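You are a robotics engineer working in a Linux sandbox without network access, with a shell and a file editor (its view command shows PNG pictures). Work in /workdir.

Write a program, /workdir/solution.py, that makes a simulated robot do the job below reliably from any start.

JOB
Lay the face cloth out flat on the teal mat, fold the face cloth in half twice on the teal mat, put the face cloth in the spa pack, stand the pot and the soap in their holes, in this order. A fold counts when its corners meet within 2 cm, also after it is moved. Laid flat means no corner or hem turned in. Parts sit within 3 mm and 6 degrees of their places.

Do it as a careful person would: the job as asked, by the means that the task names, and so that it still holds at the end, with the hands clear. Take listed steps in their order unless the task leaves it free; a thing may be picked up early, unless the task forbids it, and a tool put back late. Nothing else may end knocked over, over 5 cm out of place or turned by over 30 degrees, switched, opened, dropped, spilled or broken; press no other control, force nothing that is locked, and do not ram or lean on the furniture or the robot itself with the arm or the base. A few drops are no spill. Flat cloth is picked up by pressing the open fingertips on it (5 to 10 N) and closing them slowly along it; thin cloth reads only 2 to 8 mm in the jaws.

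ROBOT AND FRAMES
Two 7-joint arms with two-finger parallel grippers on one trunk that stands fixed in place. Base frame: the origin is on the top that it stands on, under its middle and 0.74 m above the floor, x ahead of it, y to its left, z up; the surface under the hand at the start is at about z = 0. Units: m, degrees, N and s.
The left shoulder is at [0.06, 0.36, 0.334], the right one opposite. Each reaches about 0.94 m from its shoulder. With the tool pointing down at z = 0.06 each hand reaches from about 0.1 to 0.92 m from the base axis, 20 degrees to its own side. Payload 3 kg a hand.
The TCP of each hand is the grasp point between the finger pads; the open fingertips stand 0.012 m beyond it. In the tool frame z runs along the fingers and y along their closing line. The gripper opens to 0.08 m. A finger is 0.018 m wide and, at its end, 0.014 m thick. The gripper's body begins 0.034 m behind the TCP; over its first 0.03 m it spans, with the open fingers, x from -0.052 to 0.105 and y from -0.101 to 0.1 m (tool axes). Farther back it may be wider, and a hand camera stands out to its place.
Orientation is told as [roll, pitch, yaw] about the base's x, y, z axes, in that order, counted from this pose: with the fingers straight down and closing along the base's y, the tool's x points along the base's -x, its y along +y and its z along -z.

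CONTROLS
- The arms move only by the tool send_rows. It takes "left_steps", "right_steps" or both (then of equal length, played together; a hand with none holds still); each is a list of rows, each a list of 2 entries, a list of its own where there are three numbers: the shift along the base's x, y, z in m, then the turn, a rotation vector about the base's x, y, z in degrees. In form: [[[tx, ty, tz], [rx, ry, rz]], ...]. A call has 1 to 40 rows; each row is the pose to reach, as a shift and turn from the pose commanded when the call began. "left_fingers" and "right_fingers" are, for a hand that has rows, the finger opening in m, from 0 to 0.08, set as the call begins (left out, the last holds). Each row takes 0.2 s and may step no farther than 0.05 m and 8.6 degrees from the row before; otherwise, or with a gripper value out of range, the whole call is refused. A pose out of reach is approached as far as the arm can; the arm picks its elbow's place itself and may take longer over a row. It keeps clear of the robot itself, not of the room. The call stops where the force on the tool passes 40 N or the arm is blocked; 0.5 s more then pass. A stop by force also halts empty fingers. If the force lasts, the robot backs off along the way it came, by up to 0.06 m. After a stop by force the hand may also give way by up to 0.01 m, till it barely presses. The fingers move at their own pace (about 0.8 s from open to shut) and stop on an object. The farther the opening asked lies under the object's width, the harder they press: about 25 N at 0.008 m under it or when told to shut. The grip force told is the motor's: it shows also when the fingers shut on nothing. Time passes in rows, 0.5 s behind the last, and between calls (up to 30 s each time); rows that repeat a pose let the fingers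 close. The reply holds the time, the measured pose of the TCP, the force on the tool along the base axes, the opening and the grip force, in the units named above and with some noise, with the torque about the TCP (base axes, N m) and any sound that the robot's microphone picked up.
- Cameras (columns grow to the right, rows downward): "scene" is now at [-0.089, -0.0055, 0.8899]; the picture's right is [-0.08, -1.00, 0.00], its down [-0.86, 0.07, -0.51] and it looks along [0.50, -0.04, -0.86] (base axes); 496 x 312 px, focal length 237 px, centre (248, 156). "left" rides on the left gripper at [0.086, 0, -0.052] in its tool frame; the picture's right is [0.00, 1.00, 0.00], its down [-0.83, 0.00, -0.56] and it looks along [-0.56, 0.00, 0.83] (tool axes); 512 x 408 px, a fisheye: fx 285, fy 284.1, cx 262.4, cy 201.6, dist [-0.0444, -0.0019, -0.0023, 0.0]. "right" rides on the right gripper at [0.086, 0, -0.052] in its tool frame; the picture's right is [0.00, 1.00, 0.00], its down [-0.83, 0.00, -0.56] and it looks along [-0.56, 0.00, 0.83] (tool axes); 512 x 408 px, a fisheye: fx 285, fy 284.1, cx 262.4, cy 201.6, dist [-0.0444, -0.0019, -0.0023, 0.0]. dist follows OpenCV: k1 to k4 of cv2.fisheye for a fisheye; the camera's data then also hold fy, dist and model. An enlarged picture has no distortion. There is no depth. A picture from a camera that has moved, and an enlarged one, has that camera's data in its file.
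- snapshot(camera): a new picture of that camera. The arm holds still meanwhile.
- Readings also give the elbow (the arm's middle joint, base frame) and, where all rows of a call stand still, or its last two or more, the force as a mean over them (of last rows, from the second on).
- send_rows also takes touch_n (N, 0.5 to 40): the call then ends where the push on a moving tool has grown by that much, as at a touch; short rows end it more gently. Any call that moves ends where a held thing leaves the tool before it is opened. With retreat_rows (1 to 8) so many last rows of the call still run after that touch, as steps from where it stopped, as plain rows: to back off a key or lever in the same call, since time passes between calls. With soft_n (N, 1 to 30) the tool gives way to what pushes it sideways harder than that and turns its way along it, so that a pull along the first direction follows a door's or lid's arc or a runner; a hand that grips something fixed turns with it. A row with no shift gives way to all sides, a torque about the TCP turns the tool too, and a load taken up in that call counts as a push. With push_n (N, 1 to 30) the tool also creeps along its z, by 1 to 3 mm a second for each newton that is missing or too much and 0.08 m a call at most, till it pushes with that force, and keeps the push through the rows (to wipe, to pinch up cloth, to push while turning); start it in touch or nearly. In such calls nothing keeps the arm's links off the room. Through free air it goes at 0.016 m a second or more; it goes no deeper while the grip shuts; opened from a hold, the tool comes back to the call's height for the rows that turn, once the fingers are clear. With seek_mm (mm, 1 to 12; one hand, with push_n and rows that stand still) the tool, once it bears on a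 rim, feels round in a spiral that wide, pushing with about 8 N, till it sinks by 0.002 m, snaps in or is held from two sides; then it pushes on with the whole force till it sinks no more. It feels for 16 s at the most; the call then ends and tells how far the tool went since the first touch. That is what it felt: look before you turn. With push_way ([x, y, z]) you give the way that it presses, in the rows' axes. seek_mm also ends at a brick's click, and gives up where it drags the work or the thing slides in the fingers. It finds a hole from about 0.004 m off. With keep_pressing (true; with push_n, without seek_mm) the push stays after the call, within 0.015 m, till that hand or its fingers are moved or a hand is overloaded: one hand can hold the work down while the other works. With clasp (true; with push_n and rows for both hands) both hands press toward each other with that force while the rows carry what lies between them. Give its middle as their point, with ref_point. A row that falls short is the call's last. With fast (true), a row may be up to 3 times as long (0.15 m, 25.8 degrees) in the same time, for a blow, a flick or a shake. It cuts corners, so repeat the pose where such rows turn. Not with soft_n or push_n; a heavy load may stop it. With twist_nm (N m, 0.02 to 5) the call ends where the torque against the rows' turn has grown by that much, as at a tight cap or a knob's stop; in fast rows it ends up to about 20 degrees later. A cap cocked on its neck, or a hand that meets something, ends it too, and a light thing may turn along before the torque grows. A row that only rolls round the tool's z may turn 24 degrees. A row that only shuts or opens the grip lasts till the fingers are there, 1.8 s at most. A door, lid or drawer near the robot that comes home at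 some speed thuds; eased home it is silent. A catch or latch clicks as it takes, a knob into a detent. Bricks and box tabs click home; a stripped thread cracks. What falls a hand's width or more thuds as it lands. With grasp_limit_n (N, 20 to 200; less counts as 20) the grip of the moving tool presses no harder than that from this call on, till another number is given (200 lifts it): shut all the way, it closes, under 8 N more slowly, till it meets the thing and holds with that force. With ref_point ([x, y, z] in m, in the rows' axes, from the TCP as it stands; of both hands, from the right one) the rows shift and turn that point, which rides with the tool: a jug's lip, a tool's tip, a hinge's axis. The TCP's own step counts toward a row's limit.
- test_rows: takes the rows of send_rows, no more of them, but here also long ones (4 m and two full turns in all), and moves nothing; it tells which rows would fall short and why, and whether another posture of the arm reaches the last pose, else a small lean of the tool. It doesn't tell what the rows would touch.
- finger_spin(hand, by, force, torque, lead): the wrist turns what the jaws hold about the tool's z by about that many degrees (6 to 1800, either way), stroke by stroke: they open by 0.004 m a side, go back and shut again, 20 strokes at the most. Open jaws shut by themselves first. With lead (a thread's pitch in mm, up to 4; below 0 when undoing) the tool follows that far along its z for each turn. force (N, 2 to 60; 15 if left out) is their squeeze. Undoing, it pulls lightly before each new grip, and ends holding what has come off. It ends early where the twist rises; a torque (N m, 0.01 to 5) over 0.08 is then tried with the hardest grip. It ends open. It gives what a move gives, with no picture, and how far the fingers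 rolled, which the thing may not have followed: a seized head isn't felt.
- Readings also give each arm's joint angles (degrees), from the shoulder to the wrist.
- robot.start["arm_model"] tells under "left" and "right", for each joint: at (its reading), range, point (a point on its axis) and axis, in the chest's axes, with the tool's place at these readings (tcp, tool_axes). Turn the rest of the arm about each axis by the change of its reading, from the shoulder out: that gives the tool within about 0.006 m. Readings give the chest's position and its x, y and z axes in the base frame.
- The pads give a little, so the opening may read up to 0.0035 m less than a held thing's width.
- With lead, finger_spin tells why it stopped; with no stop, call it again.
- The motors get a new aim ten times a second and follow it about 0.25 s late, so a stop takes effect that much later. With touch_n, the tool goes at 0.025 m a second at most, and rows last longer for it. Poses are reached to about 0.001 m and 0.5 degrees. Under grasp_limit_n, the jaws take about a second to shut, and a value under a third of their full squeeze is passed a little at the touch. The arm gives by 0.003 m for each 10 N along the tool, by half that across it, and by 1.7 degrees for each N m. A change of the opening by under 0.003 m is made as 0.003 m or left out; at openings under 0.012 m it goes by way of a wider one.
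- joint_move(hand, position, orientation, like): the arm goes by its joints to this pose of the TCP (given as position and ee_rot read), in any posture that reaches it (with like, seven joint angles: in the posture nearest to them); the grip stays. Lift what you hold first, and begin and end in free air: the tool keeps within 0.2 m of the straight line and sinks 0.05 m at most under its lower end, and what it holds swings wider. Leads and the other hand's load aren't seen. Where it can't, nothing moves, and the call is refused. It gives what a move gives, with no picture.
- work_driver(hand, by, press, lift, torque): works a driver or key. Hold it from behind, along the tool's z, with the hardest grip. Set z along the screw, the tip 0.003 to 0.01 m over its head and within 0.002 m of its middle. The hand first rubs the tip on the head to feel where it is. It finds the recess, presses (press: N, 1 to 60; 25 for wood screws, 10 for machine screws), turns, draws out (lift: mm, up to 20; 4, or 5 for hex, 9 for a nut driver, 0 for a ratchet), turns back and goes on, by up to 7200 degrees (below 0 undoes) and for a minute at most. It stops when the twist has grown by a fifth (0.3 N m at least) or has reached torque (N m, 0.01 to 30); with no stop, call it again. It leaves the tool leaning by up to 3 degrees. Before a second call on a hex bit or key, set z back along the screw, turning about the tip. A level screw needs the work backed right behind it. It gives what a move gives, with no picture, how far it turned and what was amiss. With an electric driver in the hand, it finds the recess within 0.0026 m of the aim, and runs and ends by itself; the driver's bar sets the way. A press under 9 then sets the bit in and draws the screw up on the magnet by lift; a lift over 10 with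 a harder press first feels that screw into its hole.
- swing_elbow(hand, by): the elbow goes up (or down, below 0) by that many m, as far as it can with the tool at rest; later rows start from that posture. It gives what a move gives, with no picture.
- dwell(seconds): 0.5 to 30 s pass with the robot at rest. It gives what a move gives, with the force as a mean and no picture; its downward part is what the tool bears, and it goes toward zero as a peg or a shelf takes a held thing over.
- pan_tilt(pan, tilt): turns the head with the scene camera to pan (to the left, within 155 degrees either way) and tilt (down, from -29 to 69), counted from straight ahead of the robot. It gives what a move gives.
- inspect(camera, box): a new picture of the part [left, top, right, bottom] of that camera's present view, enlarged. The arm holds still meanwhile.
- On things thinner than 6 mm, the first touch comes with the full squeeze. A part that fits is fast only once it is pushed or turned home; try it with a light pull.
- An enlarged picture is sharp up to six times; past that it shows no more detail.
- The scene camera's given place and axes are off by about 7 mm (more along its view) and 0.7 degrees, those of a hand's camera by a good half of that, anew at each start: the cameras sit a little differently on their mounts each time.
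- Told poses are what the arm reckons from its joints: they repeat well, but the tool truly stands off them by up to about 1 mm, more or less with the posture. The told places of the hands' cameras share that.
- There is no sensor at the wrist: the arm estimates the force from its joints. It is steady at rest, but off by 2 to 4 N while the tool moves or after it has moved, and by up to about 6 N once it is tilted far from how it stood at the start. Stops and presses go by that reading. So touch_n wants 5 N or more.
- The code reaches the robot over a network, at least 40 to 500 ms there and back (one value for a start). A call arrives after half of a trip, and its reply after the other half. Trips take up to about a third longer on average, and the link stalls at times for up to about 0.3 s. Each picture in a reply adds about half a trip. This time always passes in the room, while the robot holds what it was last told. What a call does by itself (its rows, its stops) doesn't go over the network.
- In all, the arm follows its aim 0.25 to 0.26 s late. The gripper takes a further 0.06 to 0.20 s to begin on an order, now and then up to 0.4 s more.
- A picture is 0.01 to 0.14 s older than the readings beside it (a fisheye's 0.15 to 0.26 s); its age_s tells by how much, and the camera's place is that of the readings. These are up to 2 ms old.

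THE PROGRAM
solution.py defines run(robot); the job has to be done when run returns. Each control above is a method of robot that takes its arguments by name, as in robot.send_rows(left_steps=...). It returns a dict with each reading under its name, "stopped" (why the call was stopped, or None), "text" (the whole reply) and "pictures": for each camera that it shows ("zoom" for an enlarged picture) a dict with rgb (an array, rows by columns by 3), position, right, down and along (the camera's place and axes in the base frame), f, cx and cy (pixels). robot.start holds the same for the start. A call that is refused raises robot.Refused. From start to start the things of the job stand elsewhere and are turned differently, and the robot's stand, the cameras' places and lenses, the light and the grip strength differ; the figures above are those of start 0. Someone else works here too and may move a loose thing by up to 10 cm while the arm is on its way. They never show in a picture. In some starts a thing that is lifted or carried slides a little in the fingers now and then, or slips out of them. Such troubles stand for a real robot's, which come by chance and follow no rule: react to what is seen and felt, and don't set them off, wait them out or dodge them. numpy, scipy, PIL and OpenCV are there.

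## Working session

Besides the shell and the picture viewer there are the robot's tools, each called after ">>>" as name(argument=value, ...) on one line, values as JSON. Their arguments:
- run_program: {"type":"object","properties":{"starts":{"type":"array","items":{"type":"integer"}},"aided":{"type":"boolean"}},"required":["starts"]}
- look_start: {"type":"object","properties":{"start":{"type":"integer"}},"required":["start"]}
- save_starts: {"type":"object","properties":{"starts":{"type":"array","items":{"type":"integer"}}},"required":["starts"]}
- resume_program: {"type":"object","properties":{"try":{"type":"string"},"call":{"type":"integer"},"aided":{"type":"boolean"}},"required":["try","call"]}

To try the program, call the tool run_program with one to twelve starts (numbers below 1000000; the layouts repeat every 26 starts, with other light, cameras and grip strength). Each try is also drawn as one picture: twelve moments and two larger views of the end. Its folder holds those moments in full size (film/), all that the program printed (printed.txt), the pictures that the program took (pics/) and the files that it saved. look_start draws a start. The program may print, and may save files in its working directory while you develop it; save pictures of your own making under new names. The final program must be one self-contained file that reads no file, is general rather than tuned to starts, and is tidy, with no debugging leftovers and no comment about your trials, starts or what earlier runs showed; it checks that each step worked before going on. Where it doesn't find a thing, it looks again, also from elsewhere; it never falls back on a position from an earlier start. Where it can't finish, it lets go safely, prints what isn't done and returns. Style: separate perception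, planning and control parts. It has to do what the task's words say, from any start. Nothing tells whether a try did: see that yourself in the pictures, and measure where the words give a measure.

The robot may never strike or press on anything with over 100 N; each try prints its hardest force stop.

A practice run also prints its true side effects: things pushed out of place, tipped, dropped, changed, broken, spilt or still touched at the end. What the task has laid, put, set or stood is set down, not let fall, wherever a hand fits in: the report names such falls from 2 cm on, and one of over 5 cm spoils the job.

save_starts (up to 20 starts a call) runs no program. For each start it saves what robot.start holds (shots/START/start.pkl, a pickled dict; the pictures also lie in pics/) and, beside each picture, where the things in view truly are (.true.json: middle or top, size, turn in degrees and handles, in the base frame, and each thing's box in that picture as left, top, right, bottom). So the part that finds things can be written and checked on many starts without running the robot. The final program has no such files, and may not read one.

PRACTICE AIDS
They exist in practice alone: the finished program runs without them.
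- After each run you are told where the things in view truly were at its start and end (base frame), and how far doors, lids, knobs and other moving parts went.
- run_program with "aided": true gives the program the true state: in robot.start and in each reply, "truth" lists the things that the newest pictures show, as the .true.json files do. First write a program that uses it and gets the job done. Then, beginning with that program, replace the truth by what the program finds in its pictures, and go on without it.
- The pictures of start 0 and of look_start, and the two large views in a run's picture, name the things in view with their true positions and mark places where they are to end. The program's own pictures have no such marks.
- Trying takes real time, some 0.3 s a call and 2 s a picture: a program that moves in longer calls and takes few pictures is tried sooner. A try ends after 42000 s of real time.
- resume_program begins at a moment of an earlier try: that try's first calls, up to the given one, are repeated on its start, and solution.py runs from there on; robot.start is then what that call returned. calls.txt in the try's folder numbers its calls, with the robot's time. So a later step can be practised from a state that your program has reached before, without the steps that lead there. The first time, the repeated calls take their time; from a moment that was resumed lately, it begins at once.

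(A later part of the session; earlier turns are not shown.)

```bash
cd /workdir && cat src/parts/c_cloth.py src/parts/d_plan.py
```

```text
# ---- the cloth ----

@dataclass
class Corner:
    point: np.ndarray
    angle: float
    index: int


class Outline:
    """The cloth's outline from above: evenly spaced points, counter-clockwise."""
    STEP = 0.001

    def __init__(self, points, area):
        ring = gaussian_filter1d(points, 1.5, axis=0, mode='wrap')
        ring = np.vstack([ring, ring[:1]])
        way = np.concatenate([[0], np.cumsum(np.linalg.norm(np.diff(ring, axis=0), axis=1))])
        self.points = np.stack([np.interp(np.arange(0, way[-1], self.STEP), way, ring[:, i]) for i in (0, 1)], 1)
        self.area = area
        self.box, self.size = enclosing_box(self.points)

    def stretch(self, first, last):
        return self.points[np.arange(first, last + 1) % len(self.points)]

    def between(self, a, b):
        return self.stretch(a.index, a.index + (b.index - a.index) % len(self.points))

    def line(self, first, last):
        points = self.stretch(first, last)
        along = np.linalg.svd(points - points.mean(0))[2][0]
        return points.mean(0), along * np.sign(along @ (points[-1] - points[0]))

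    @cached_property
    def corners(self):
        """The sharp outward bends, each where the lines of its two hems cross."""
        ahead = np.roll(self.points, -22, 0) - self.points
        behind = self.points - np.roll(self.points, 22, 0)
        bend = (np.degrees(np.arctan2(*ahead.T[::-1]) - np.arctan2(*behind.T[::-1])) + 150) % 360 - 150
        peaks = (bend > 40) & (bend >= maximum_filter1d(bend, 51, mode='wrap'))
        corners = []
        for i in np.flatnonzero(peaks):
            (p, into), (q, out) = self.line(i - 30, i - 6), self.line(i + 6, i + 30)
            crossing = p + into * np.linalg.lstsq(np.stack([into, -out], 1), q - p, rcond=None)[0][0]
            point = crossing if length(crossing - self.points[i]) < 0.006 else self.points[i]
            corners.append(Corner(point, 180 - (heading(out) - heading(into)) % 360, i))
        return corners

    def bulge(self, a, b):
        """How far the outline strays from the straight line between two corners."""
        return float(np.abs((self.between(a, b) - a.point) @ left_of(direction(b.point - a.point))).max())

    def ripple(self, a, b):
        """The size of the worst small kink in the hem between two corners."""
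        hem = self.between(a, b)[8:-8] @ left_of(direction(b.point - a.point))
        return float(np.abs(hem - gaussian_filter1d(hem, 10, mode='nearest'))[8:-8].max()) if len(hem) > 30 else 0.0

    def depth(self, point):
        """How far inside the outline the point lies."""
        return cv2.pointPolygonTest(np.float32(self.points * 1000), (point * 1000).tolist(), True) / 1000

    def reach(self, point, way, width=0.009):
        """How far the cloth extends from the point along a direction, within a lane of that half-width."""
        lane = self.points[np.abs((self.points - point) @ left_of(way)) < width]
        along = (lane - point) @ way
        return float(np.median(along[along > along.max() - 0.012])) if len(lane) else 0.0


def find_cloth(views, z, grid=TABLE):
    """The outline of what all views that see a point take for cloth there, at that height."""
    points = raised(grid.xy, z)
    seen = np.array([view.sees(points) for view in views])
    pink = np.array([view.shows('pink', points) for view in views])
    blobs = grid.blobs(tidy((pink | ~seen).all(0) & seen.any(0), 5), 0.05 * CLOTH ** 2)
    return Outline(*blobs[0]) if blobs else None


def cloth_in_tray(view, tray):
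    outline = find_cloth([view], TRAY_RIM / 2, Grid.around(tray.centre, 0.24, 0.002))
    return outline if outline and tray.covers(outline.box.centre, TRAY) else None


def flat_corners(outline, slack=0.0):
    """The four corners, counter-clockwise, if the outline is that of the whole cloth lying flat."""
    corners = sorted(outline.corners, key=lambda corner: corner.angle)[:4]
    corners.sort(key=lambda corner: corner.index)
    if len(corners) < 4 or outline.area < 0.96 * CLOTH ** 2:
        return None
    for a, b in zip(corners, corners[1:] + corners[:1]):
        if abs(length(a.point - b.point) - CLOTH) > 0.0095 + slack or not 68 < a.angle < 100:
            return None
        if outline.bulge(a, b) > 0.016 or outline.ripple(a, b) > 0.002:
            return None
    return np.array([corner.point for corner in corners])


def warp(outline, corners):
    """The way in which the flat cloth's hems bow out: two of them bulge and the other two are hollow."""
    bows = np.zeros(2)
    for a, b in zip(corners, np.roll(corners, -1, 0)):
        out = -left_of(direction(b - a))
        bows += out * outline.reach((a + b) / 2, out, 0.07)
    return bows


@dataclass
class Stack:
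    """Folded cloth. Its frame's x points from the first crease to the hems, and its y along that crease."""
    outline: Outline
    frame: Frame
    views: list
    top: float

    @classmethod
    def seen(cls, views, guess, layers):
        top = guess.z + layers * LAYER - 0.001
        outline = find_cloth(views, top - LAYER / 2, Grid.around(guess.centre, 0.24, 0.001))
        if outline is None:
            raise Setback('the folded cloth is not where it was left')
        return cls(outline, Frame(outline.box.centre, nearest_turn(outline.box.yaw, guess.yaw, 90), guess.z), views, top)

    def extent(self, axis, sign, lane):
        """How far the cloth reaches from the middle along one of its axes, in the lane at that offset."""
        start = self.frame.centre + self.frame.axes[1 - axis] * lane
        return self.outline.reach(start, self.frame.axes[axis] * sign, 0.006)

    def tip(self, side):
        """How far any layer reaches along the frame's axes, at the hems' corner on that side."""
        local = self.frame.local(self.outline.points) * (1, side)
        return local[local.sum(1) > local.sum(1).max() - 0.025].max(0) * (1, side)

    def is_curled(self):
        """Whether an edge runs across the middle of the top face."""
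        middle = raised(self.frame.world(Grid.around(np.zeros(2), 0.048, 0.0005).xy), self.top)
        return np.percentile(self.views[0].edges(middle, 1.5), 99) > 0.033


def silhouette_tips(grid, mask):
    """The corners of the patch in the mask that point along the grid's diagonal."""
    for outline, _ in grid.blobs(tidy(mask), 0.02 ** 2)[:1]:
        ring = cv2.approxPolyDP(np.float32(outline * 1000), 0.45, True)[:, 0] / 1000
        for before, tip, after in zip(np.roll(ring, 1, 0), ring, np.roll(ring, -1, 0)):
            into, out = direction(tip - before), direction(after - tip)
            is_inside = (tip > grid.xy[0, 0] + 0.01).all() and (tip < grid.xy[-1, -1] - 0.002).all()
            if is_inside and into @ out < 0.7 and left_of(into) @ out > 0 and (into - out).min() > -0.1:
                yield tip


def meeting_points(rays):
    """Where rays from different views meet, with the height. A ray is its view's number, its foot and its slope."""
    numbers, feet, slopes = map(np.array, zip(*rays))
    heights = np.arange(-0.002, 0.03, 0.00025)
    places = feet + slopes * heights[:, None, None]
    misses = np.linalg.norm(places[:, :, None] - places[:, None], axis=-1)
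    nearness = np.maximum(1 - misses / 0.0022, 0) * (numbers[:, None] != numbers)
    while nearness.sum(2).max() > 0.5:
        level, ray = np.unravel_index(nearness.sum(2).argmax(), nearness.shape[:2])
        bundle = np.append(np.flatnonzero(nearness[level, ray] > 0.2), ray)
        yield np.append(places[level, bundle].mean(0), heights[level])
        nearness[:, bundle] = nearness[:, :, bundle] = 0


class Corners:
    """The cloth's corners where they lie on one another, from sharp views of which the first is from above.

    They are told along the hems and away from the second crease, with their heights over the ground.
    """
    GRID = Grid((-0.055, 0.025), (-0.055, 0.025), 0.00025)

    def __init__(self, square, side, views):
        frame, ground = Frame(square.frame.world(square.tip(side)), square.frame.yaw), square.frame.z
        plane = frame.world(self.GRID.xy * (1, side))
        rays = [(number, tip, (frame.local(view.place[:2]) * (1, side) - tip) / (view.place[2] - ground))
                for number, view in enumerate(views)
                for tip in silhouette_tips(self.GRID, view.shows('pink', raised(plane, ground)))]
        edges = np.max([view.edges(raised(plane, square.top), 1.2) for view in views], 0)
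        faces = [face for face, _ in self.GRID.blobs(tidy(edges < 0.021, 9, 1), 0.02 ** 2)]
        self.standing_out = [point for point in meeting_points(rays) if point[2] > 0] if rays else []
        self.from_above = [tip + slope * 2 * LAYER for number, tip, slope in rays if number == 0]
        self.top = outermost(min(faces, key=lambda face: face.sum(1).min()), 45) + 0.0015 if faces else None

    @property
    def are_made_out(self):
        return self.top is not None and len(self.standing_out) > 0

    @property
    def second(self):
        """The corner that is taken for that of the second layer."""
        low = [corner for corner in self.standing_out if corner[2] < 2.35 * LAYER]
        return max(low, key=lambda corner: corner[0]) if low else min(self.standing_out, key=lambda corner: corner[2])

    def gap(self, hidden):
        """How far apart they lie. A lowest corner that is out of sight is taken to lie that far in from the second."""
        points = [self.top, *self.from_above, *(corner[:2] for corner in self.standing_out)]
        if min(corner[2] for corner in self.standing_out) > 1.25 * LAYER:
            points.append(self.second[:2] - hidden)
        return max(length(a - b) for a in points for b in points)

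    def gap_on_mat(self):
        return self.gap((0.004, 0.008)) if self.are_made_out else np.inf

    def gap_in_pack(self):
        """The wall may have turned the lowest corner under; the second one then stands too high or too low."""
        is_sound = self.are_made_out and 1.35 * LAYER < self.second[2] < 2.35 * LAYER
        return self.gap((0.010, 0.004)) if is_sound else np.inf


def check_strip(strip):
    """The cloth must be folded in half, hem on hem."""
    widths = [strip.extent(0, 1, lane) + strip.extent(0, -1, lane) for lane in (-0.12, 0.12)]
    if strip.outline.area > 0.545 * CLOTH ** 2 or not 0.295 < strip.outline.size[0] < 0.325 or max(widths) > 0.158:
        raise Setback('the corners do not meet after the first fold')


def check_square(square):
    if square.outline.size[0] > 0.19:
        raise Setback('the cloth is not folded to a square')


def check_in_bay(square, pack):
    bay = Frame(pack.world(BAY), pack.yaw)
    if np.abs(bay.local(square.outline.points)).max() > 0.11:
        raise Setback('the cloth does not lie within the bay')


# ======================================================================================
# Planning. A pose is (x, y, z, yaw, pitch, roll); a waypoint maps hands to poses; a path lists waypoints.
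# ======================================================================================

SAFE_HEIGHT = 0.10
FINGERTIP = 0.012
GRIP_HEIGHT = 0.0275
CARRY_HEIGHT = 0.046
X, Y = np.eye(2)


def pose(xy, z, yaw, pitch=0.0, roll=0.0):
    return np.array([*xy, z, yaw, pitch, roll])


PARKED = {'left': pose((0.44, 0.62), 0.29, 0), 'right': pose((0.56, -0.48), 0.29, 20)}


def solo(hand, *poses):
    return [{hand: each} for each in poses]


def at_height(waypoint, z):
    return {hand: np.array([*each[:2], z, *each[3:]]) for hand, each in waypoint.items()}


def at_least(waypoint, z):
    return {hand: np.array([*each[:2], max(each[2], z), *each[3:]]) for hand, each in waypoint.items()}


def natural_yaw(hand, xy, yaw, period=360):
    """The yaw, changed by whole periods to lie nearest to the middle of the wrist's range at that place."""
    return nearest_turn(yaw, heading(xy - SHOULDER[hand]) + (-45 if hand == 'left' else 45), period)


def abreast(middle, gap, z, line=90.0, lean=0.0):
    """Both hands side by side on a line, closing across it, with their cameras outward."""
    half = unit(line) * gap / 2
    return {'left': pose(middle + half, z, line - 180, roll=lean), 'right': pose(middle - half, z, line, roll=-lean)}


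def overhead(point, z, yaw, pitch=25):
    """The pose that puts the hand's camera above the point."""
    return pose(point + unit(yaw) * (unit(pitch) @ (0.086, -0.052)), z, yaw, pitch)


def within_reach(hand, xy, z):
    """The point, drawn towards the shoulder as far as a hand that points down at that height needs."""
    away = xy - SHOULDER[hand]
    return SHOULDER[hand] + direction(away) * min(length(away), 0.075 + np.sqrt(0.70 ** 2 - (z - 0.127) ** 2))


def interpolate(path, step, turn):
    """The path's waypoints after the first, filled in so that no hand steps or turns by more than that."""
    dense = []
    for a, b in zip(path, path[1:]):
        count = max(max(length((b[h] - a[h])[:3]) / step, np.abs(b[h] - a[h])[3:].sum() / turn) for h in a)
        count = int(np.ceil(count - 0.01))
        dense += [{h: a[h] + (b[h] - a[h]) * (i + 1) / count for h in a} for i in range(count)]
    return dense or path[-1:]


def orientation(each):
    return Rotation.from_euler('xyz', each[:2:-1], degrees=True)


def as_rows(waypoints, start):
    """The waypoints as the robot takes them: shifts and turns from the start."""
    return {f'{hand}_steps': [[(way[hand] - first)[:3].tolist(),
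                               (orientation(way[hand]) * orientation(first).inv()).as_rotvec(degrees=True).tolist()]
                              for way in waypoints] for hand, first in start.items()}


# ---- the tray ----

def clearing_shift(tray, site):
    """A push, nearly square to the tray's left wall, that leaves the cloth room round the site."""
    way = unit(np.clip(-73, tray.yaw - 198, tray.yaw - 162))
    rim = tray.world(box_outline(TRAY)[0]) - site + X * 0.02
    pushes = np.arange(0, 0.2, 0.002)
    return way * next((push for push in pushes if (np.abs(rim + way * push) > (0.21, 0.192)).any(1).all()), 0.2)


def shove_path(tray, shift):
    """Open fingers, flat against the tray's left wall from outside or from inside, move it by the shift."""
    out = tray.axes[0] * -np.sign(shift @ tray.axes[0])
    touch, shift = tray.world((TRAY[0] / 2 - 0.002, 0)) + out * 0.011, shift - out * 0.004
    return solo('left', *[pose(xy, 0.028, tray.yaw - 180)
                          for xy in (touch + out * 0.018, touch, touch + shift, touch + shift + out * 0.015)])


def tray_grip(tray, outline, side):
    """The spot on the cloth's corner in the tray's left near (side 1) or left far (side -1) angle."""
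    points = np.minimum(tray.local(outline.points) * (1, side), np.array(TRAY) / 2)
    corner = points[np.argmax(points.sum(1))]
    return tray.world(np.minimum(corner - (0.022, 0.018), (0.046, 0.083)) * (1, side))


def aside_of(grip, other):
    """Where the left hand takes its corner, to make room for the right hand at the other one."""
    way = left_of(direction(other - SHOULDER['right']))
    return grip + way * max(0.06, 0.19 - (grip - SHOULDER['right']) @ way)


# ---- laying the cloth out ----

@dataclass
class Hold:
    """Two spots at which to take the cloth, near the ends of what is taken for a hem."""
    left: np.ndarray
    right: np.ndarray
    inward: np.ndarray
    is_hem: bool

    @property
    def waypoint(self):
        span = self.left - self.right
        return abreast((self.left + self.right) / 2, length(span), 0, nearest_turn(heading(span), 90))

    @property
    def laying_way(self):
        """1 if the held hem is to end at the mat's far side, -1 at its near side."""
        return np.sign(self.inward @ left_of(self.left - self.right))


def spot_on_cloth(outline, ideal, jaw_line, opening, walls):
    """The spot nearest to the ideal one at which both fingertips stand on the cloth, clear of the walls."""
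    jaws = Frame(np.zeros(2), heading(jaw_line))
    tips, fingers = jaws.world(box_corners((opening, 0.018))), np.outer((1, 0, -1), jaws.axes[0]) * (opening / 2 + 0.007)

    def has_room(spot):
        return all(clearance(spot + finger, walls) > 0.022 for finger in fingers)

    for spot in sorted(Grid.around(ideal, 0.05, 0.002).xy.reshape(-1, 2), key=lambda spot: length(spot - ideal)):
        if all(outline.depth(spot + tip) > 0.001 for tip in tips) and has_room(spot):
            return spot
    return ideal if has_room(ideal) else None


def holds(outline, opening, walls, avoid, jitter):
    """Ways to take the cloth by two corners, those most like the ends of one hem first."""
    rated = []
    for a, b in itertools.permutations(outline.corners, 2):
        span = b.point - a.point
        inward = left_of(direction(span))
        if not 0.19 < length(span) < 0.37 or (outline.box.centre - a.point) @ inward < 0:
            continue
        flaw = (abs(a.angle - 88) + abs(b.angle - 88)) / 25 + abs(length(span) - CLOTH) / 0.02
        flaw += min(outline.bulge(a, b) / 0.015, 3)
        cost = flaw + 2 * abs(direction(span)[0]) + jitter()
        cost += 1.5 * sum(length(corner.point - spot) < 0.06 for corner in (a, b) for spot in avoid)
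        rated.append((cost, flaw, a.point, b.point, inward))
    for _, flaw, a, b, inward in sorted(rated, key=lambda entry: entry[0]):
        along, inset = direction(b - a) * 0.016, inward * (0.003 + opening / 2)
        spots = [spot_on_cloth(outline, ideal, inward, opening, walls) for ideal in (a + along + inset, b - along + inset)]
        if all(spot is not None for spot in spots) and length(spots[0] - spots[1]) > 0.185:
            yield Hold(*sorted(spots, key=heading, reverse=True), inward, flaw < 2)


def has_stalled(areas):
    """Whether the last few lays, by the share of the cloth that showed before each, have brought no gain."""
    back = 3 if areas[-1] < 0.6 else 5
    return len(areas) >= back and areas[-1] < min(areas[-back] + 0.04, 0.85)


def lifting_path(hold, site):
    """Peel the cloth up by its held hem till it hangs at the side of the mat where the laying begins."""
    span, middle = hold.left - hold.right, (hold.left + hold.right) / 2
    line = nearest_turn(heading(span), 90)
    return [abreast(middle, length(span), 0.06, line), abreast(middle + hold.inward * 0.15, length(span), 0.25, line),
            abreast(site - X * hold.laying_way * 0.2, length(span), 0.33)]


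def laying_path(site, way, gap, inset, release):
    """Draw the hanging cloth over the mat, lowering it, so that it comes to lie round the site."""
    end = site + X * way * (CLOTH / 2 - inset - 0.012 - (release - 0.05) / 2)
    return [abreast(end - X * way * back, gap, z)
            for back, z in ((0.31, 0.33), (0.30, 0.29), (0.05, release + 0.013), (0, release))]


def loose_spots(outline, opening, walls, jitter):
    """Spots at which one hand may take the cloth, far corners first, each with its jaw line."""
    middle = outline.box.centre
    tips = sorted((corner.point for corner in outline.corners), key=lambda point: -point[0] - jitter())
    ideals = [(tip + direction(middle - tip) * (0.015 + opening / 2), direction(middle - tip)) for tip in tips]
    for ideal, jaw_line in ideals + [(middle, X), (middle, Y)]:
        spot = spot_on_cloth(outline, ideal, jaw_line, opening, walls)
        if spot is not None:
            yield spot, jaw_line


def draping_path(hand, start, site):
    """Let the cloth hang from one hand and draw it out on the mat."""
    yaw = natural_yaw(hand, site, start[3], 180)
    stations = (((start[:2] + site) / 2, 0.42), (site + X * 0.15, 0.45), (site + X * 0.15, 0.34), (site - X * 0.13, 0.05))
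    return solo(hand, pose(within_reach(hand, start[:2], 0.26), max(start[2], 0.26), start[3]),
                *[pose(within_reach(hand, xy, z), z, yaw) for xy, z in stations])


# ---- folding and stowing it ----

def square_frame(corners):
    sides = np.roll(corners, -1, 0) - corners
    return Frame(corners.mean(0), np.mean([nearest_turn(heading(side), 0, 90) for side in sides]))


def folding_order(outline, corners):
    """The frame that points to where the hems are to meet, and the side at which the strip is then turned over.

    The corner between the two bulging hems reaches farthest. It is to end on top, where the hand can draw it back.
    """
    frame, bow = square_frame(corners), warp(outline, corners)
    if bow @ frame.axes[0] > 0:
        frame = replace(frame, yaw=frame.yaw + 180)
    return frame, 1 if bow @ frame.axes[1] > 0 else -1


def first_fold(outline, corners, frame, site):
    """Lift the cloth by the middles of its side hems and lay it down double, with its hems trailing.

    The lower layer goes round the outside of the bend, so the grips and the hands' lean give it a little more.
    """
    local, trail, spots = frame.local(corners), np.sign(frame.axes[0] @ X), []
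    for side in (trail, -trail):
        middle = frame.world(local[local[:, 1] * side > 0].mean(0) + (0.0035, -side * 0.018))
        out = frame.axes[1] * side
        spots.append(middle - out * max(0.012 - outline.reach(middle, out), 0))
    grip, gap = Hold(*spots, X, True).waypoint, length(spots[0] - spots[1])
    stations = ((0.23, 0.173, 38), (0.192, 0.148, 38), (0.07, 0.078, 38), (0.03, 0.041, 0), (0, 0.026, 0))
    hung, *lay = [abreast(site + X * (trail * (behind - 0.085) - 0.025), gap, z, lean=trail * lean)
                  for behind, z, lean in stations]
    return grip, [at_height(grip, 0.10), at_height(grip, 0.17), hung], lay


def second_fold(strip, side, opening):
    """Take both layers at that end of the strip and turn them over onto its other end."""
    inset = 0.0045 + opening / 2
    start = strip.frame.world(strip.tip(side) - (0.06, side * inset))
    end = strip.frame.world(strip.tip(-side) + (-0.0535, side * (inset + opening / 2 + 0.021)))
    arc = ((0, 0), (0.03, 0.04), (0.25, 0.09), (0.5, 0.11), (0.75, 0.095), (0.95, 0.06), (1, 0.045))
    yaw = nearest_turn(strip.frame.yaw, 0, 180)
    grip, *path = solo('left', *[pose(start + (end - start) * share, z, yaw) for share, z in arc])
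    return grip, path


def smoothing_path(square, side):
    """Open fingers stroke the turned half towards its end, which may have curled back."""
    yaw = nearest_turn(square.frame.yaw + 90, -90, 180)
    start, end = (square.frame.world(square.tip(-side) + (-0.04, side * back)) for back in (0.10, 0.01))
    return solo('left', pose(start, 0.07, yaw), pose(start, 0.036, yaw), pose(end, 0.036, yaw), pose(end, 0.075, yaw))


def stowing_grip(square, side):
    """Take all layers beside the second crease, which is on that side, and peel them off the mat."""
    frame = square.frame
    start, yaw = frame.world((0.02, side * (square.extent(1, side, 0) - 0.038))), frame.yaw - 90 * (1 + side)
    stations = ((0, 0), (0.01, 0.06), (0.06, 0.12), (0.06, 0.175))
    grip, *peel = solo('left', *[pose(start - frame.axes[1] * side * back, z, yaw) for back, z in stations])
    return grip, peel


def bay_frame(pack):
    return Frame(pack.world(BAY), nearest_turn(pack.yaw, 0, 90))


def stowing_path(bay, side):
    """Draw the hanging cloth in over the bay's far wall; the lean lets its top layer out."""
    stations = ((0.155, 0.175, 0), (0.155, 0.128, 0), (0.125, 0.125, 25), (0.094, 0.11, 25), (0.049, 0.085, 25),
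                (0.005, 0.068, 25), (-0.02, 0.056, 25), (-0.025, 0.04, 0), (-0.027, 0.033, 0))
    return solo('left', *[pose(bay.world((x, side * 0.01)), z, bay.yaw - 90, roll=-lean) for x, z, lean in stations])


# ---- the pot and the soap ----

def seating_yaw(pack, part):
    return natural_yaw('left', pack.world(part.hole), pack.yaw + part.jaw_line - 90, 180)


def grasping_yaws(hand, part, frame, obstacles, opening, liked):
    """The two yaws at which the fingers fit best round the part, the one that points outward first."""
    def merit(yaw):
        tips = frame.centre + np.outer((1, -1), unit(yaw + 90)) * (opening / 2 + 0.007)
        return min(*(clearance(tip, obstacles) for tip in tips), 0.024) - abs(yaw - liked) * 1e-5

    yaw = max(liked + np.arange(-90, 90, 10), key=merit) if part.is_round else frame.yaw - 90
    yaw = nearest_turn(yaw, heading(frame.centre - SHOULDER[hand]), 180)
    return yaw, yaw + 180


def grasping_path(hand, frame, yaw):
    """The close look from above, the last look on the way down, and the grasp."""
    return solo(hand, overhead(frame.centre, frame.z + SAFE_HEIGHT, yaw), pose(frame.centre, frame.z + 0.06, yaw),
                pose(frame.centre, frame.z + GRIP_HEIGHT, yaw))


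def carrying_path(hand, places, first_yaw, yaw):
    yaws = [first_yaw] + [yaw] * (len(places) - 1)
    return solo(hand, *[pose(xy, CARRY_HEIGHT + GRIP_HEIGHT, yaw) for xy, yaw in zip(places, yaws)])


def way_to_hole(pack, part, start):
    """Places on the way to the part's hole that keep it from passing over the cloth or the other hole."""
    side = np.sign(pack.local(start)[1]) * 0.165
    if pack.covers(start, PACK):
        detour = []
    elif side * part.hole[1] > 0:
        detour = [(part.hole[0], side)]
    else:
        detour = [(0.185, side), (0.185, part.hole[1])]
    return [start, *pack.world([*detour, part.hole])]
```

```bash
cd /workdir && cat src/parts/e_arms.py
```

```text
# ======================================================================================
# Control
# ======================================================================================

class Arms:
    """The robot, led by paths."""

    def __init__(self, robot):
        self.robot, self.state = robot, dict(robot.start)
        self.cameras = {name: Camera() for name in ('scene', *HANDS)}
        self.at_rest = True
        self.shut = dict.fromkeys(HANDS, False)

    def call(self, control, **arguments):
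        try:
            reply = getattr(self.robot, control)(**arguments)
        except self.robot.Refused as refusal:
            raise Setback(f'{control} was refused: {refusal}') from refusal
        self.state.update(reply)
        return reply

    def pose(self, hand):
        position, (roll, pitch, yaw) = np.array(self.state[f'{hand}_position']), self.state[f'{hand}_ee_rot']
        return np.array([*position, natural_yaw(hand, position[:2], yaw), pitch, roll])

    def where(self, hands):
        return {hand: self.pose(hand) for hand in hands}

    def width(self, hand):
        return self.state[f'{hand}_width']

    def holds(self, hand):
        return self.shut[hand] and self.width(hand) > 0.0018

    def look(self, camera):
        """A picture, taken once the arms have come to rest."""
        if not self.at_rest:
            self.call('dwell', seconds=0.5)
            self.at_rest = True
        picture = self.call('snapshot', camera=camera)['pictures'][camera]
        return View(picture, self.cameras[camera], orientation(self.pose(camera)) if camera in HANDS else None)

    def enlarge(self, hand, view, points):
        """A sharper picture of the part of the hand's present view that shows the points."""
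        pixels = np.clip(view.project(points), 0, np.array(view.rgb.shape[1::-1]) - 1).astype(int)
        box = [*pixels.min(0).tolist(), *pixels.max(0).tolist()]
        return View(self.call('inspect', camera=hand, box=box)['pictures']['zoom'], view.camera, view.wrist)

    def fill_in(self, path, step, turn):
        path = [{hand: np.array([*each[:3], natural_yaw(hand, each[:2], each[3]), *each[4:]])
                 for hand, each in waypoint.items()} for waypoint in path]
        return interpolate([self.where(path[0]), *path], step, turn)

    def can_follow(self, path):
        rows = as_rows(self.fill_in(path, 0.15, 40)[:40], self.where(path[0]))
        return 'fall short' not in self.call('test_rows', **rows)['text']

    def send(self, waypoints, opening=None, **options):
        """One call's worth of waypoints; tells whether the call ended early, at a touch that was asked for."""
        rows = as_rows(waypoints, self.where(waypoints[0]))
        fingers = {} if opening is None else {f'{hand}_fingers': float(opening) for hand in waypoints[0]}
        self.at_rest = False
        reason = self.call('send_rows', **rows, **fingers, **options)['stopped']
        if opening is not None:
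            self.shut.update(dict.fromkeys(waypoints[0], opening == 0))
        if reason and ('left the tool' in reason or not {'touch_n', 'seek_mm'} & set(options)):
            raise Setback(reason)
        return bool(reason)

    def move(self, path, step=0.04, opening=None, **options):
        """Follow the path, closely where it ends near the table; tells whether a touch ended the move."""
        waypoints = self.fill_in(path, step, 8)
        for first in range(0, len(waypoints), 40):
            batch = waypoints[first:first + 40]
            if self.send(batch, None if first else opening, **options):
                return True
            for hand, goal in batch[-1].items():
                if length((self.pose(hand) - goal)[:3]) > (0.012 if goal[2] < 0.14 else 0.04):
                    raise Setback('a pose is out of reach')
        return False

    def stay(self, hands, rows=1, opening=None, **options):
        return self.send([self.where(hands)] * rows, opening, **options)

    def route(self, goal):
        return [at_least(self.where(goal), SAFE_HEIGHT), at_least(goal, SAFE_HEIGHT), goal]

    def carry(self, path, step=0.04):
        """Follow the path with something in every hand that moves."""
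        self.move(path, step)
        if not all(map(self.holds, path[0])):
            raise Setback('the fingers lost their hold')

    def unwind(self, hand):
        """Park the hand with the arm in a posture like its first one."""
        with suppress(Setback):
            self.move([at_least(self.where([hand]), 0.2)])
        x, y, z, yaw, pitch, roll = PARKED[hand].tolist()
        self.at_rest = False
        self.call('joint_move', hand=hand, position=[x, y, z], orientation=[roll, pitch, yaw],
                  like=list(self.robot.start[f'{hand}_joint angles']))

    def travel(self, goal, opening=None):
        """Go there by way of a safe height; an arm that gets stuck sets out again from a better posture."""
        try:
            self.move(self.route(goal), 0.045, opening)
        except Setback:
            for hand in goal:
                self.unwind(hand)
            self.move(self.route(goal), 0.045, opening)

    def park(self, hands=HANDS):
        away = {hand: PARKED[hand] for hand in hands if length((self.pose(hand) - PARKED[hand])[:3]) > 0.02}
        if away:
            self.travel(away)

    def make_way_for(self, hands):
        self.park([hand for hand in HANDS if hand not in hands])

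    def visit(self, hand, goal, opening=None):
        """One hand goes there, with the other one out of its way."""
        self.make_way_for([hand])
        self.travel({hand: goal}, opening)

    def feel_down(self, hands, floor):
        """Go straight down till the hands touch something or reach the floor; tells whether they touched."""
        return self.move([at_height(self.where(hands), floor)], 0.01, touch_n=6)

    def shift(self, hands, by, step=0.02, opening=None):
        self.move([{hand: each + (*by, 0, 0, 0) for hand, each in self.where(hands).items()}], step, opening)

    def rise(self, hands, by):
        self.shift(hands, (0, 0, by))

    def gather(self, hands, push):
        """Press the open fingertips on the cloth below and close them along it."""
        self.feel_down(hands, FINGERTIP + 0.003)
        for _ in range(4):
            before = self.where(hands)
            self.stay(hands, 3, push_n=push)
            if all(before[hand][2] - self.pose(hand)[2] < 0.004 for hand in hands):
                break
        if any(self.pose(hand)[2] > FINGERTIP + 0.031 for hand in hands):
            raise Setback('something hard is under the fingers')
        self.stay(hands, 1, 0, push_n=push)
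        stalled = [hand for hand in hands if self.state[f'{hand}_grip_force'] < 12]
        if stalled:
            self.rise(stalled, 0.002)
            self.stay(stalled, 2, 0)

    def pinch(self, grip, opening, push=8, least=0.0025, inward=None):
        """Pinch up that much cloth. Given a point to move towards, a hand that misses tries again, wider."""
        self.travel(at_height(grip, 0.065), opening)
        hands = list(grip)
        for retries in range(0 if inward is None else 2, -1, -1):
            self.gather(hands, push)
            hands = [hand for hand in hands if self.width(hand) < least]
            if not hands:
                return
            self.stay(hands, 1, opening)
            self.rise(hands, 0.025)
            if retries:
                opening += 0.012
                self.move([{hand: each + (*direction(inward - each[:2]) * 0.011, 0, 0, 0, 0)
                            for hand, each in self.where(hands).items()}], opening=opening)
        self.stay(list(grip), 1, opening)
        raise Setback('the fingers caught too little of the cloth')

    def unpinch(self, hand, opening, shift, push=7):
        """Press the held cloth down and spread it again with the opening fingers, moving on by the shift."""
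        self.stay([hand], 1, push_n=push)
        here = self.pose(hand)
        self.send(solo(hand, *[here + (*shift * share, 0, 0, 0, 0) for share in (0, 0.33, 0.67, 1, 1)]), opening, push_n=push)
        self.rise([hand], 0.04)


class Lookout:
    """Takes the cameras to where they can find and measure things."""

    def __init__(self, arms):
        self.arms = arms
        self.mat = None
        self.last_seen = {}

    def wide_views(self):
        """Views of the table from one place after another."""
        yield self.arms.look('scene')
        self.arms.park()
        yield self.arms.look('scene')
        for hand, places in (('left', ((0.42, 0.30), (0.52, 0.50), (0.50, 0.0))), ('right', ((0.42, -0.33),))):
            for place in places:
                self.arms.visit(hand, overhead(np.array(place), 0.33, 0))
                yield self.arms.look(hand)

    def locate(self, name, spot, measure):
        """Measure the thing where it was last seen, else wherever a wide view spots it."""
        for guess in itertools.chain([self.last_seen.get(name)], map(spot, self.wide_views())):
            found = None if guess is None else measure(guess)
            if found is not None:
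                self.last_seen[name] = found
                return found
        raise Setback(f'the {name} is nowhere to be seen')

    def above(self, point, z=0.25):
        hand = 'left' if point[1] > self.mat.centre[1] - 0.15 else 'right'
        x, y, z, yaw, pitch, _ = overhead(point, z, 0 if hand == 'left' else 90)
        self.arms.visit(hand, pose(within_reach(hand, np.array([x, y]), z), z, yaw, pitch))
        return self.arms.look(hand)

    def both_above(self, point, yaw=90, pitch=0):
        self.arms.travel({hand: pose(point + Y * side * 0.145, 0.29, -side * yaw, pitch)
                          for hand, side in zip(HANDS, (1, -1))})
        return [self.arms.look(hand) for hand in HANDS]

    def survey(self):
        """Find the mat, and by its edges how the hands' cameras sit."""
        def measure(mat):
            views = self.both_above(mat.centre + X * 0.06, 0, 15)
            views += self.both_above(mat.centre, 90) + self.both_above(mat.centre, 170)
            return calibrate(views, mat)

        self.mat = self.locate('mat', find_mat, measure)

    @staticmethod
    def home_in(guess, look, spot):
        """Look at the guess till what is spotted lies there; gives its frame, or None, and the last view."""
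        for _ in range(3):
            view = look(guess.centre)
            found = spot(view, guess.centre)
            if found is None or length(found.centre - guess.centre) < 0.04:
                return found, view
            guess = found
        return None, view

    def pack(self):
        def measure(guess):
            pack, view = self.home_in(guess, self.above, lambda view, _: find_pack(view))
            return pack and fit_pack(view, pack)

        return self.locate('pack', find_pack, measure)

    def tray(self):
        """The tray's frame, and the cloth's outline if it lies in there. From afar, the cloth marks the tray."""
        cloth = None

        def spot(view):
            outline = find_cloth([view], TRAY_RIM / 2)
            return outline and outline.box

        def measure(guess):
            nonlocal cloth
            tray, view = self.home_in(guess, self.above, find_tray)
            cloth = tray and cloth_in_tray(view, tray)
            return tray

        return self.locate('tray', spot, measure), cloth

    def cloth(self, near):
        """The cloth's outline, and the views that it comes from."""
        views = self.both_above(near)
        seen = find_cloth(views, LAYER)
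        if seen is None or length(seen.box.centre - near) > 0.15:
            views = []
            for view in self.wide_views():
                seen = find_cloth([view], 3 * LAYER)
                if seen is not None:
                    views = [self.above(seen.box.centre, 0.3)]
                    break
        outline = views and find_cloth(views, LAYER - 0.001, Grid.around(seen.box.centre, 0.26, 0.001))
        if not outline:
            raise Setback('the cloth is nowhere to be seen')
        return outline, views

    def strip(self, guess):
        """The cloth folded once."""
        outline, views = self.cloth(guess.centre)
        return Stack.seen(views, replace(guess, centre=outline.box.centre), 2)

    def square(self, guess):
        """The cloth folded twice, from straight above."""
        for _ in range(3):
            self.arms.visit('left', overhead(guess.centre + X * 0.01, 0.19, -170, 20))
            square = Stack.seen([self.arms.look('left')], guess, 4)
            if length(square.frame.centre - guess.centre) < 0.04:
                return square
            guess = square.frame
        raise Setback('the folded cloth is not where it was left')

    def corners(self, square, side):
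        """The square's corners on that side, seen from above and then from outside."""
        frame, tip, outward, views = square.frame, square.tip(side), np.array([1, side]), []
        hand, yaw = ('left', -90) if frame.world(tip)[1] > -0.06 else ('right', 90)
        patch = raised(frame.world(tip - outward * 0.02 + box_corners((0.08, 0.08))), square.top / 2)
        for lean in ((0, 0), (0.06, 0.06), (0.085, -0.02), (-0.02, 0.085)):
            self.arms.visit(hand, overhead(frame.world(tip + outward * (np.array(lean) - 0.005)), 0.15, yaw, 20))
            views.append(self.arms.enlarge(hand, self.arms.look(hand), patch))
        return Corners(square, side, views)

    def close_up(self, point, yaw):
        self.arms.visit('left', overhead(point, SAFE_HEIGHT, yaw))
        return self.arms.look('left')

    def hole(self, pack, part):
        """The pack's frame as it best tells the part's hole."""
        view = self.close_up(pack.world(part.hole), seating_yaw(pack, part))
        return fit_hole(view, pack, part) or pack

    def part(self, part):
        """Where the part stands, from two views that also tell the height of its foot."""
        def spot(view, _=None):
            return spot_part(view, part, part.height)

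        def look(point, aside=-0.06):
            hand = 'left' if length(point - SHOULDER['left']) > 0.24 else 'right'
            yaw = heading(point - SHOULDER[hand])
            self.arms.visit(hand, overhead(point + unit(yaw + 90) * aside, 0.15, yaw))
            return self.arms.look(hand)

        def measure(guess):
            guess, view = self.home_in(guess, look, spot)
            if guess is None:
                return None
            views = [view, look(guess.centre, 0.06)]
            starts = [spot_part(view, part, z + part.height) for z in (0, HOLE_FLOOR, INSERT_TOP)]
            fits = [fit_part(views, part, start or guess, lift=True) for start in starts]
            frame, share = max(fits, key=lambda fit: fit[1])
            return frame if share > 0.45 else None

        return self.locate(part.name, spot, measure)

    def held(self, hand, part):
        """Where the part sits in the hand, from the grasp point, along and across the jaws."""
        x, y, z, yaw = self.arms.pose(hand)[:4]
        jaws = Frame(np.array([x, y]), yaw)
        frame, share = fit_part([self.arms.look(hand)], part, Frame(jaws.centre, yaw + 90, z - GRIP_HEIGHT), True)
        return jaws.local(frame.centre) if share > 0.5 else None
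```

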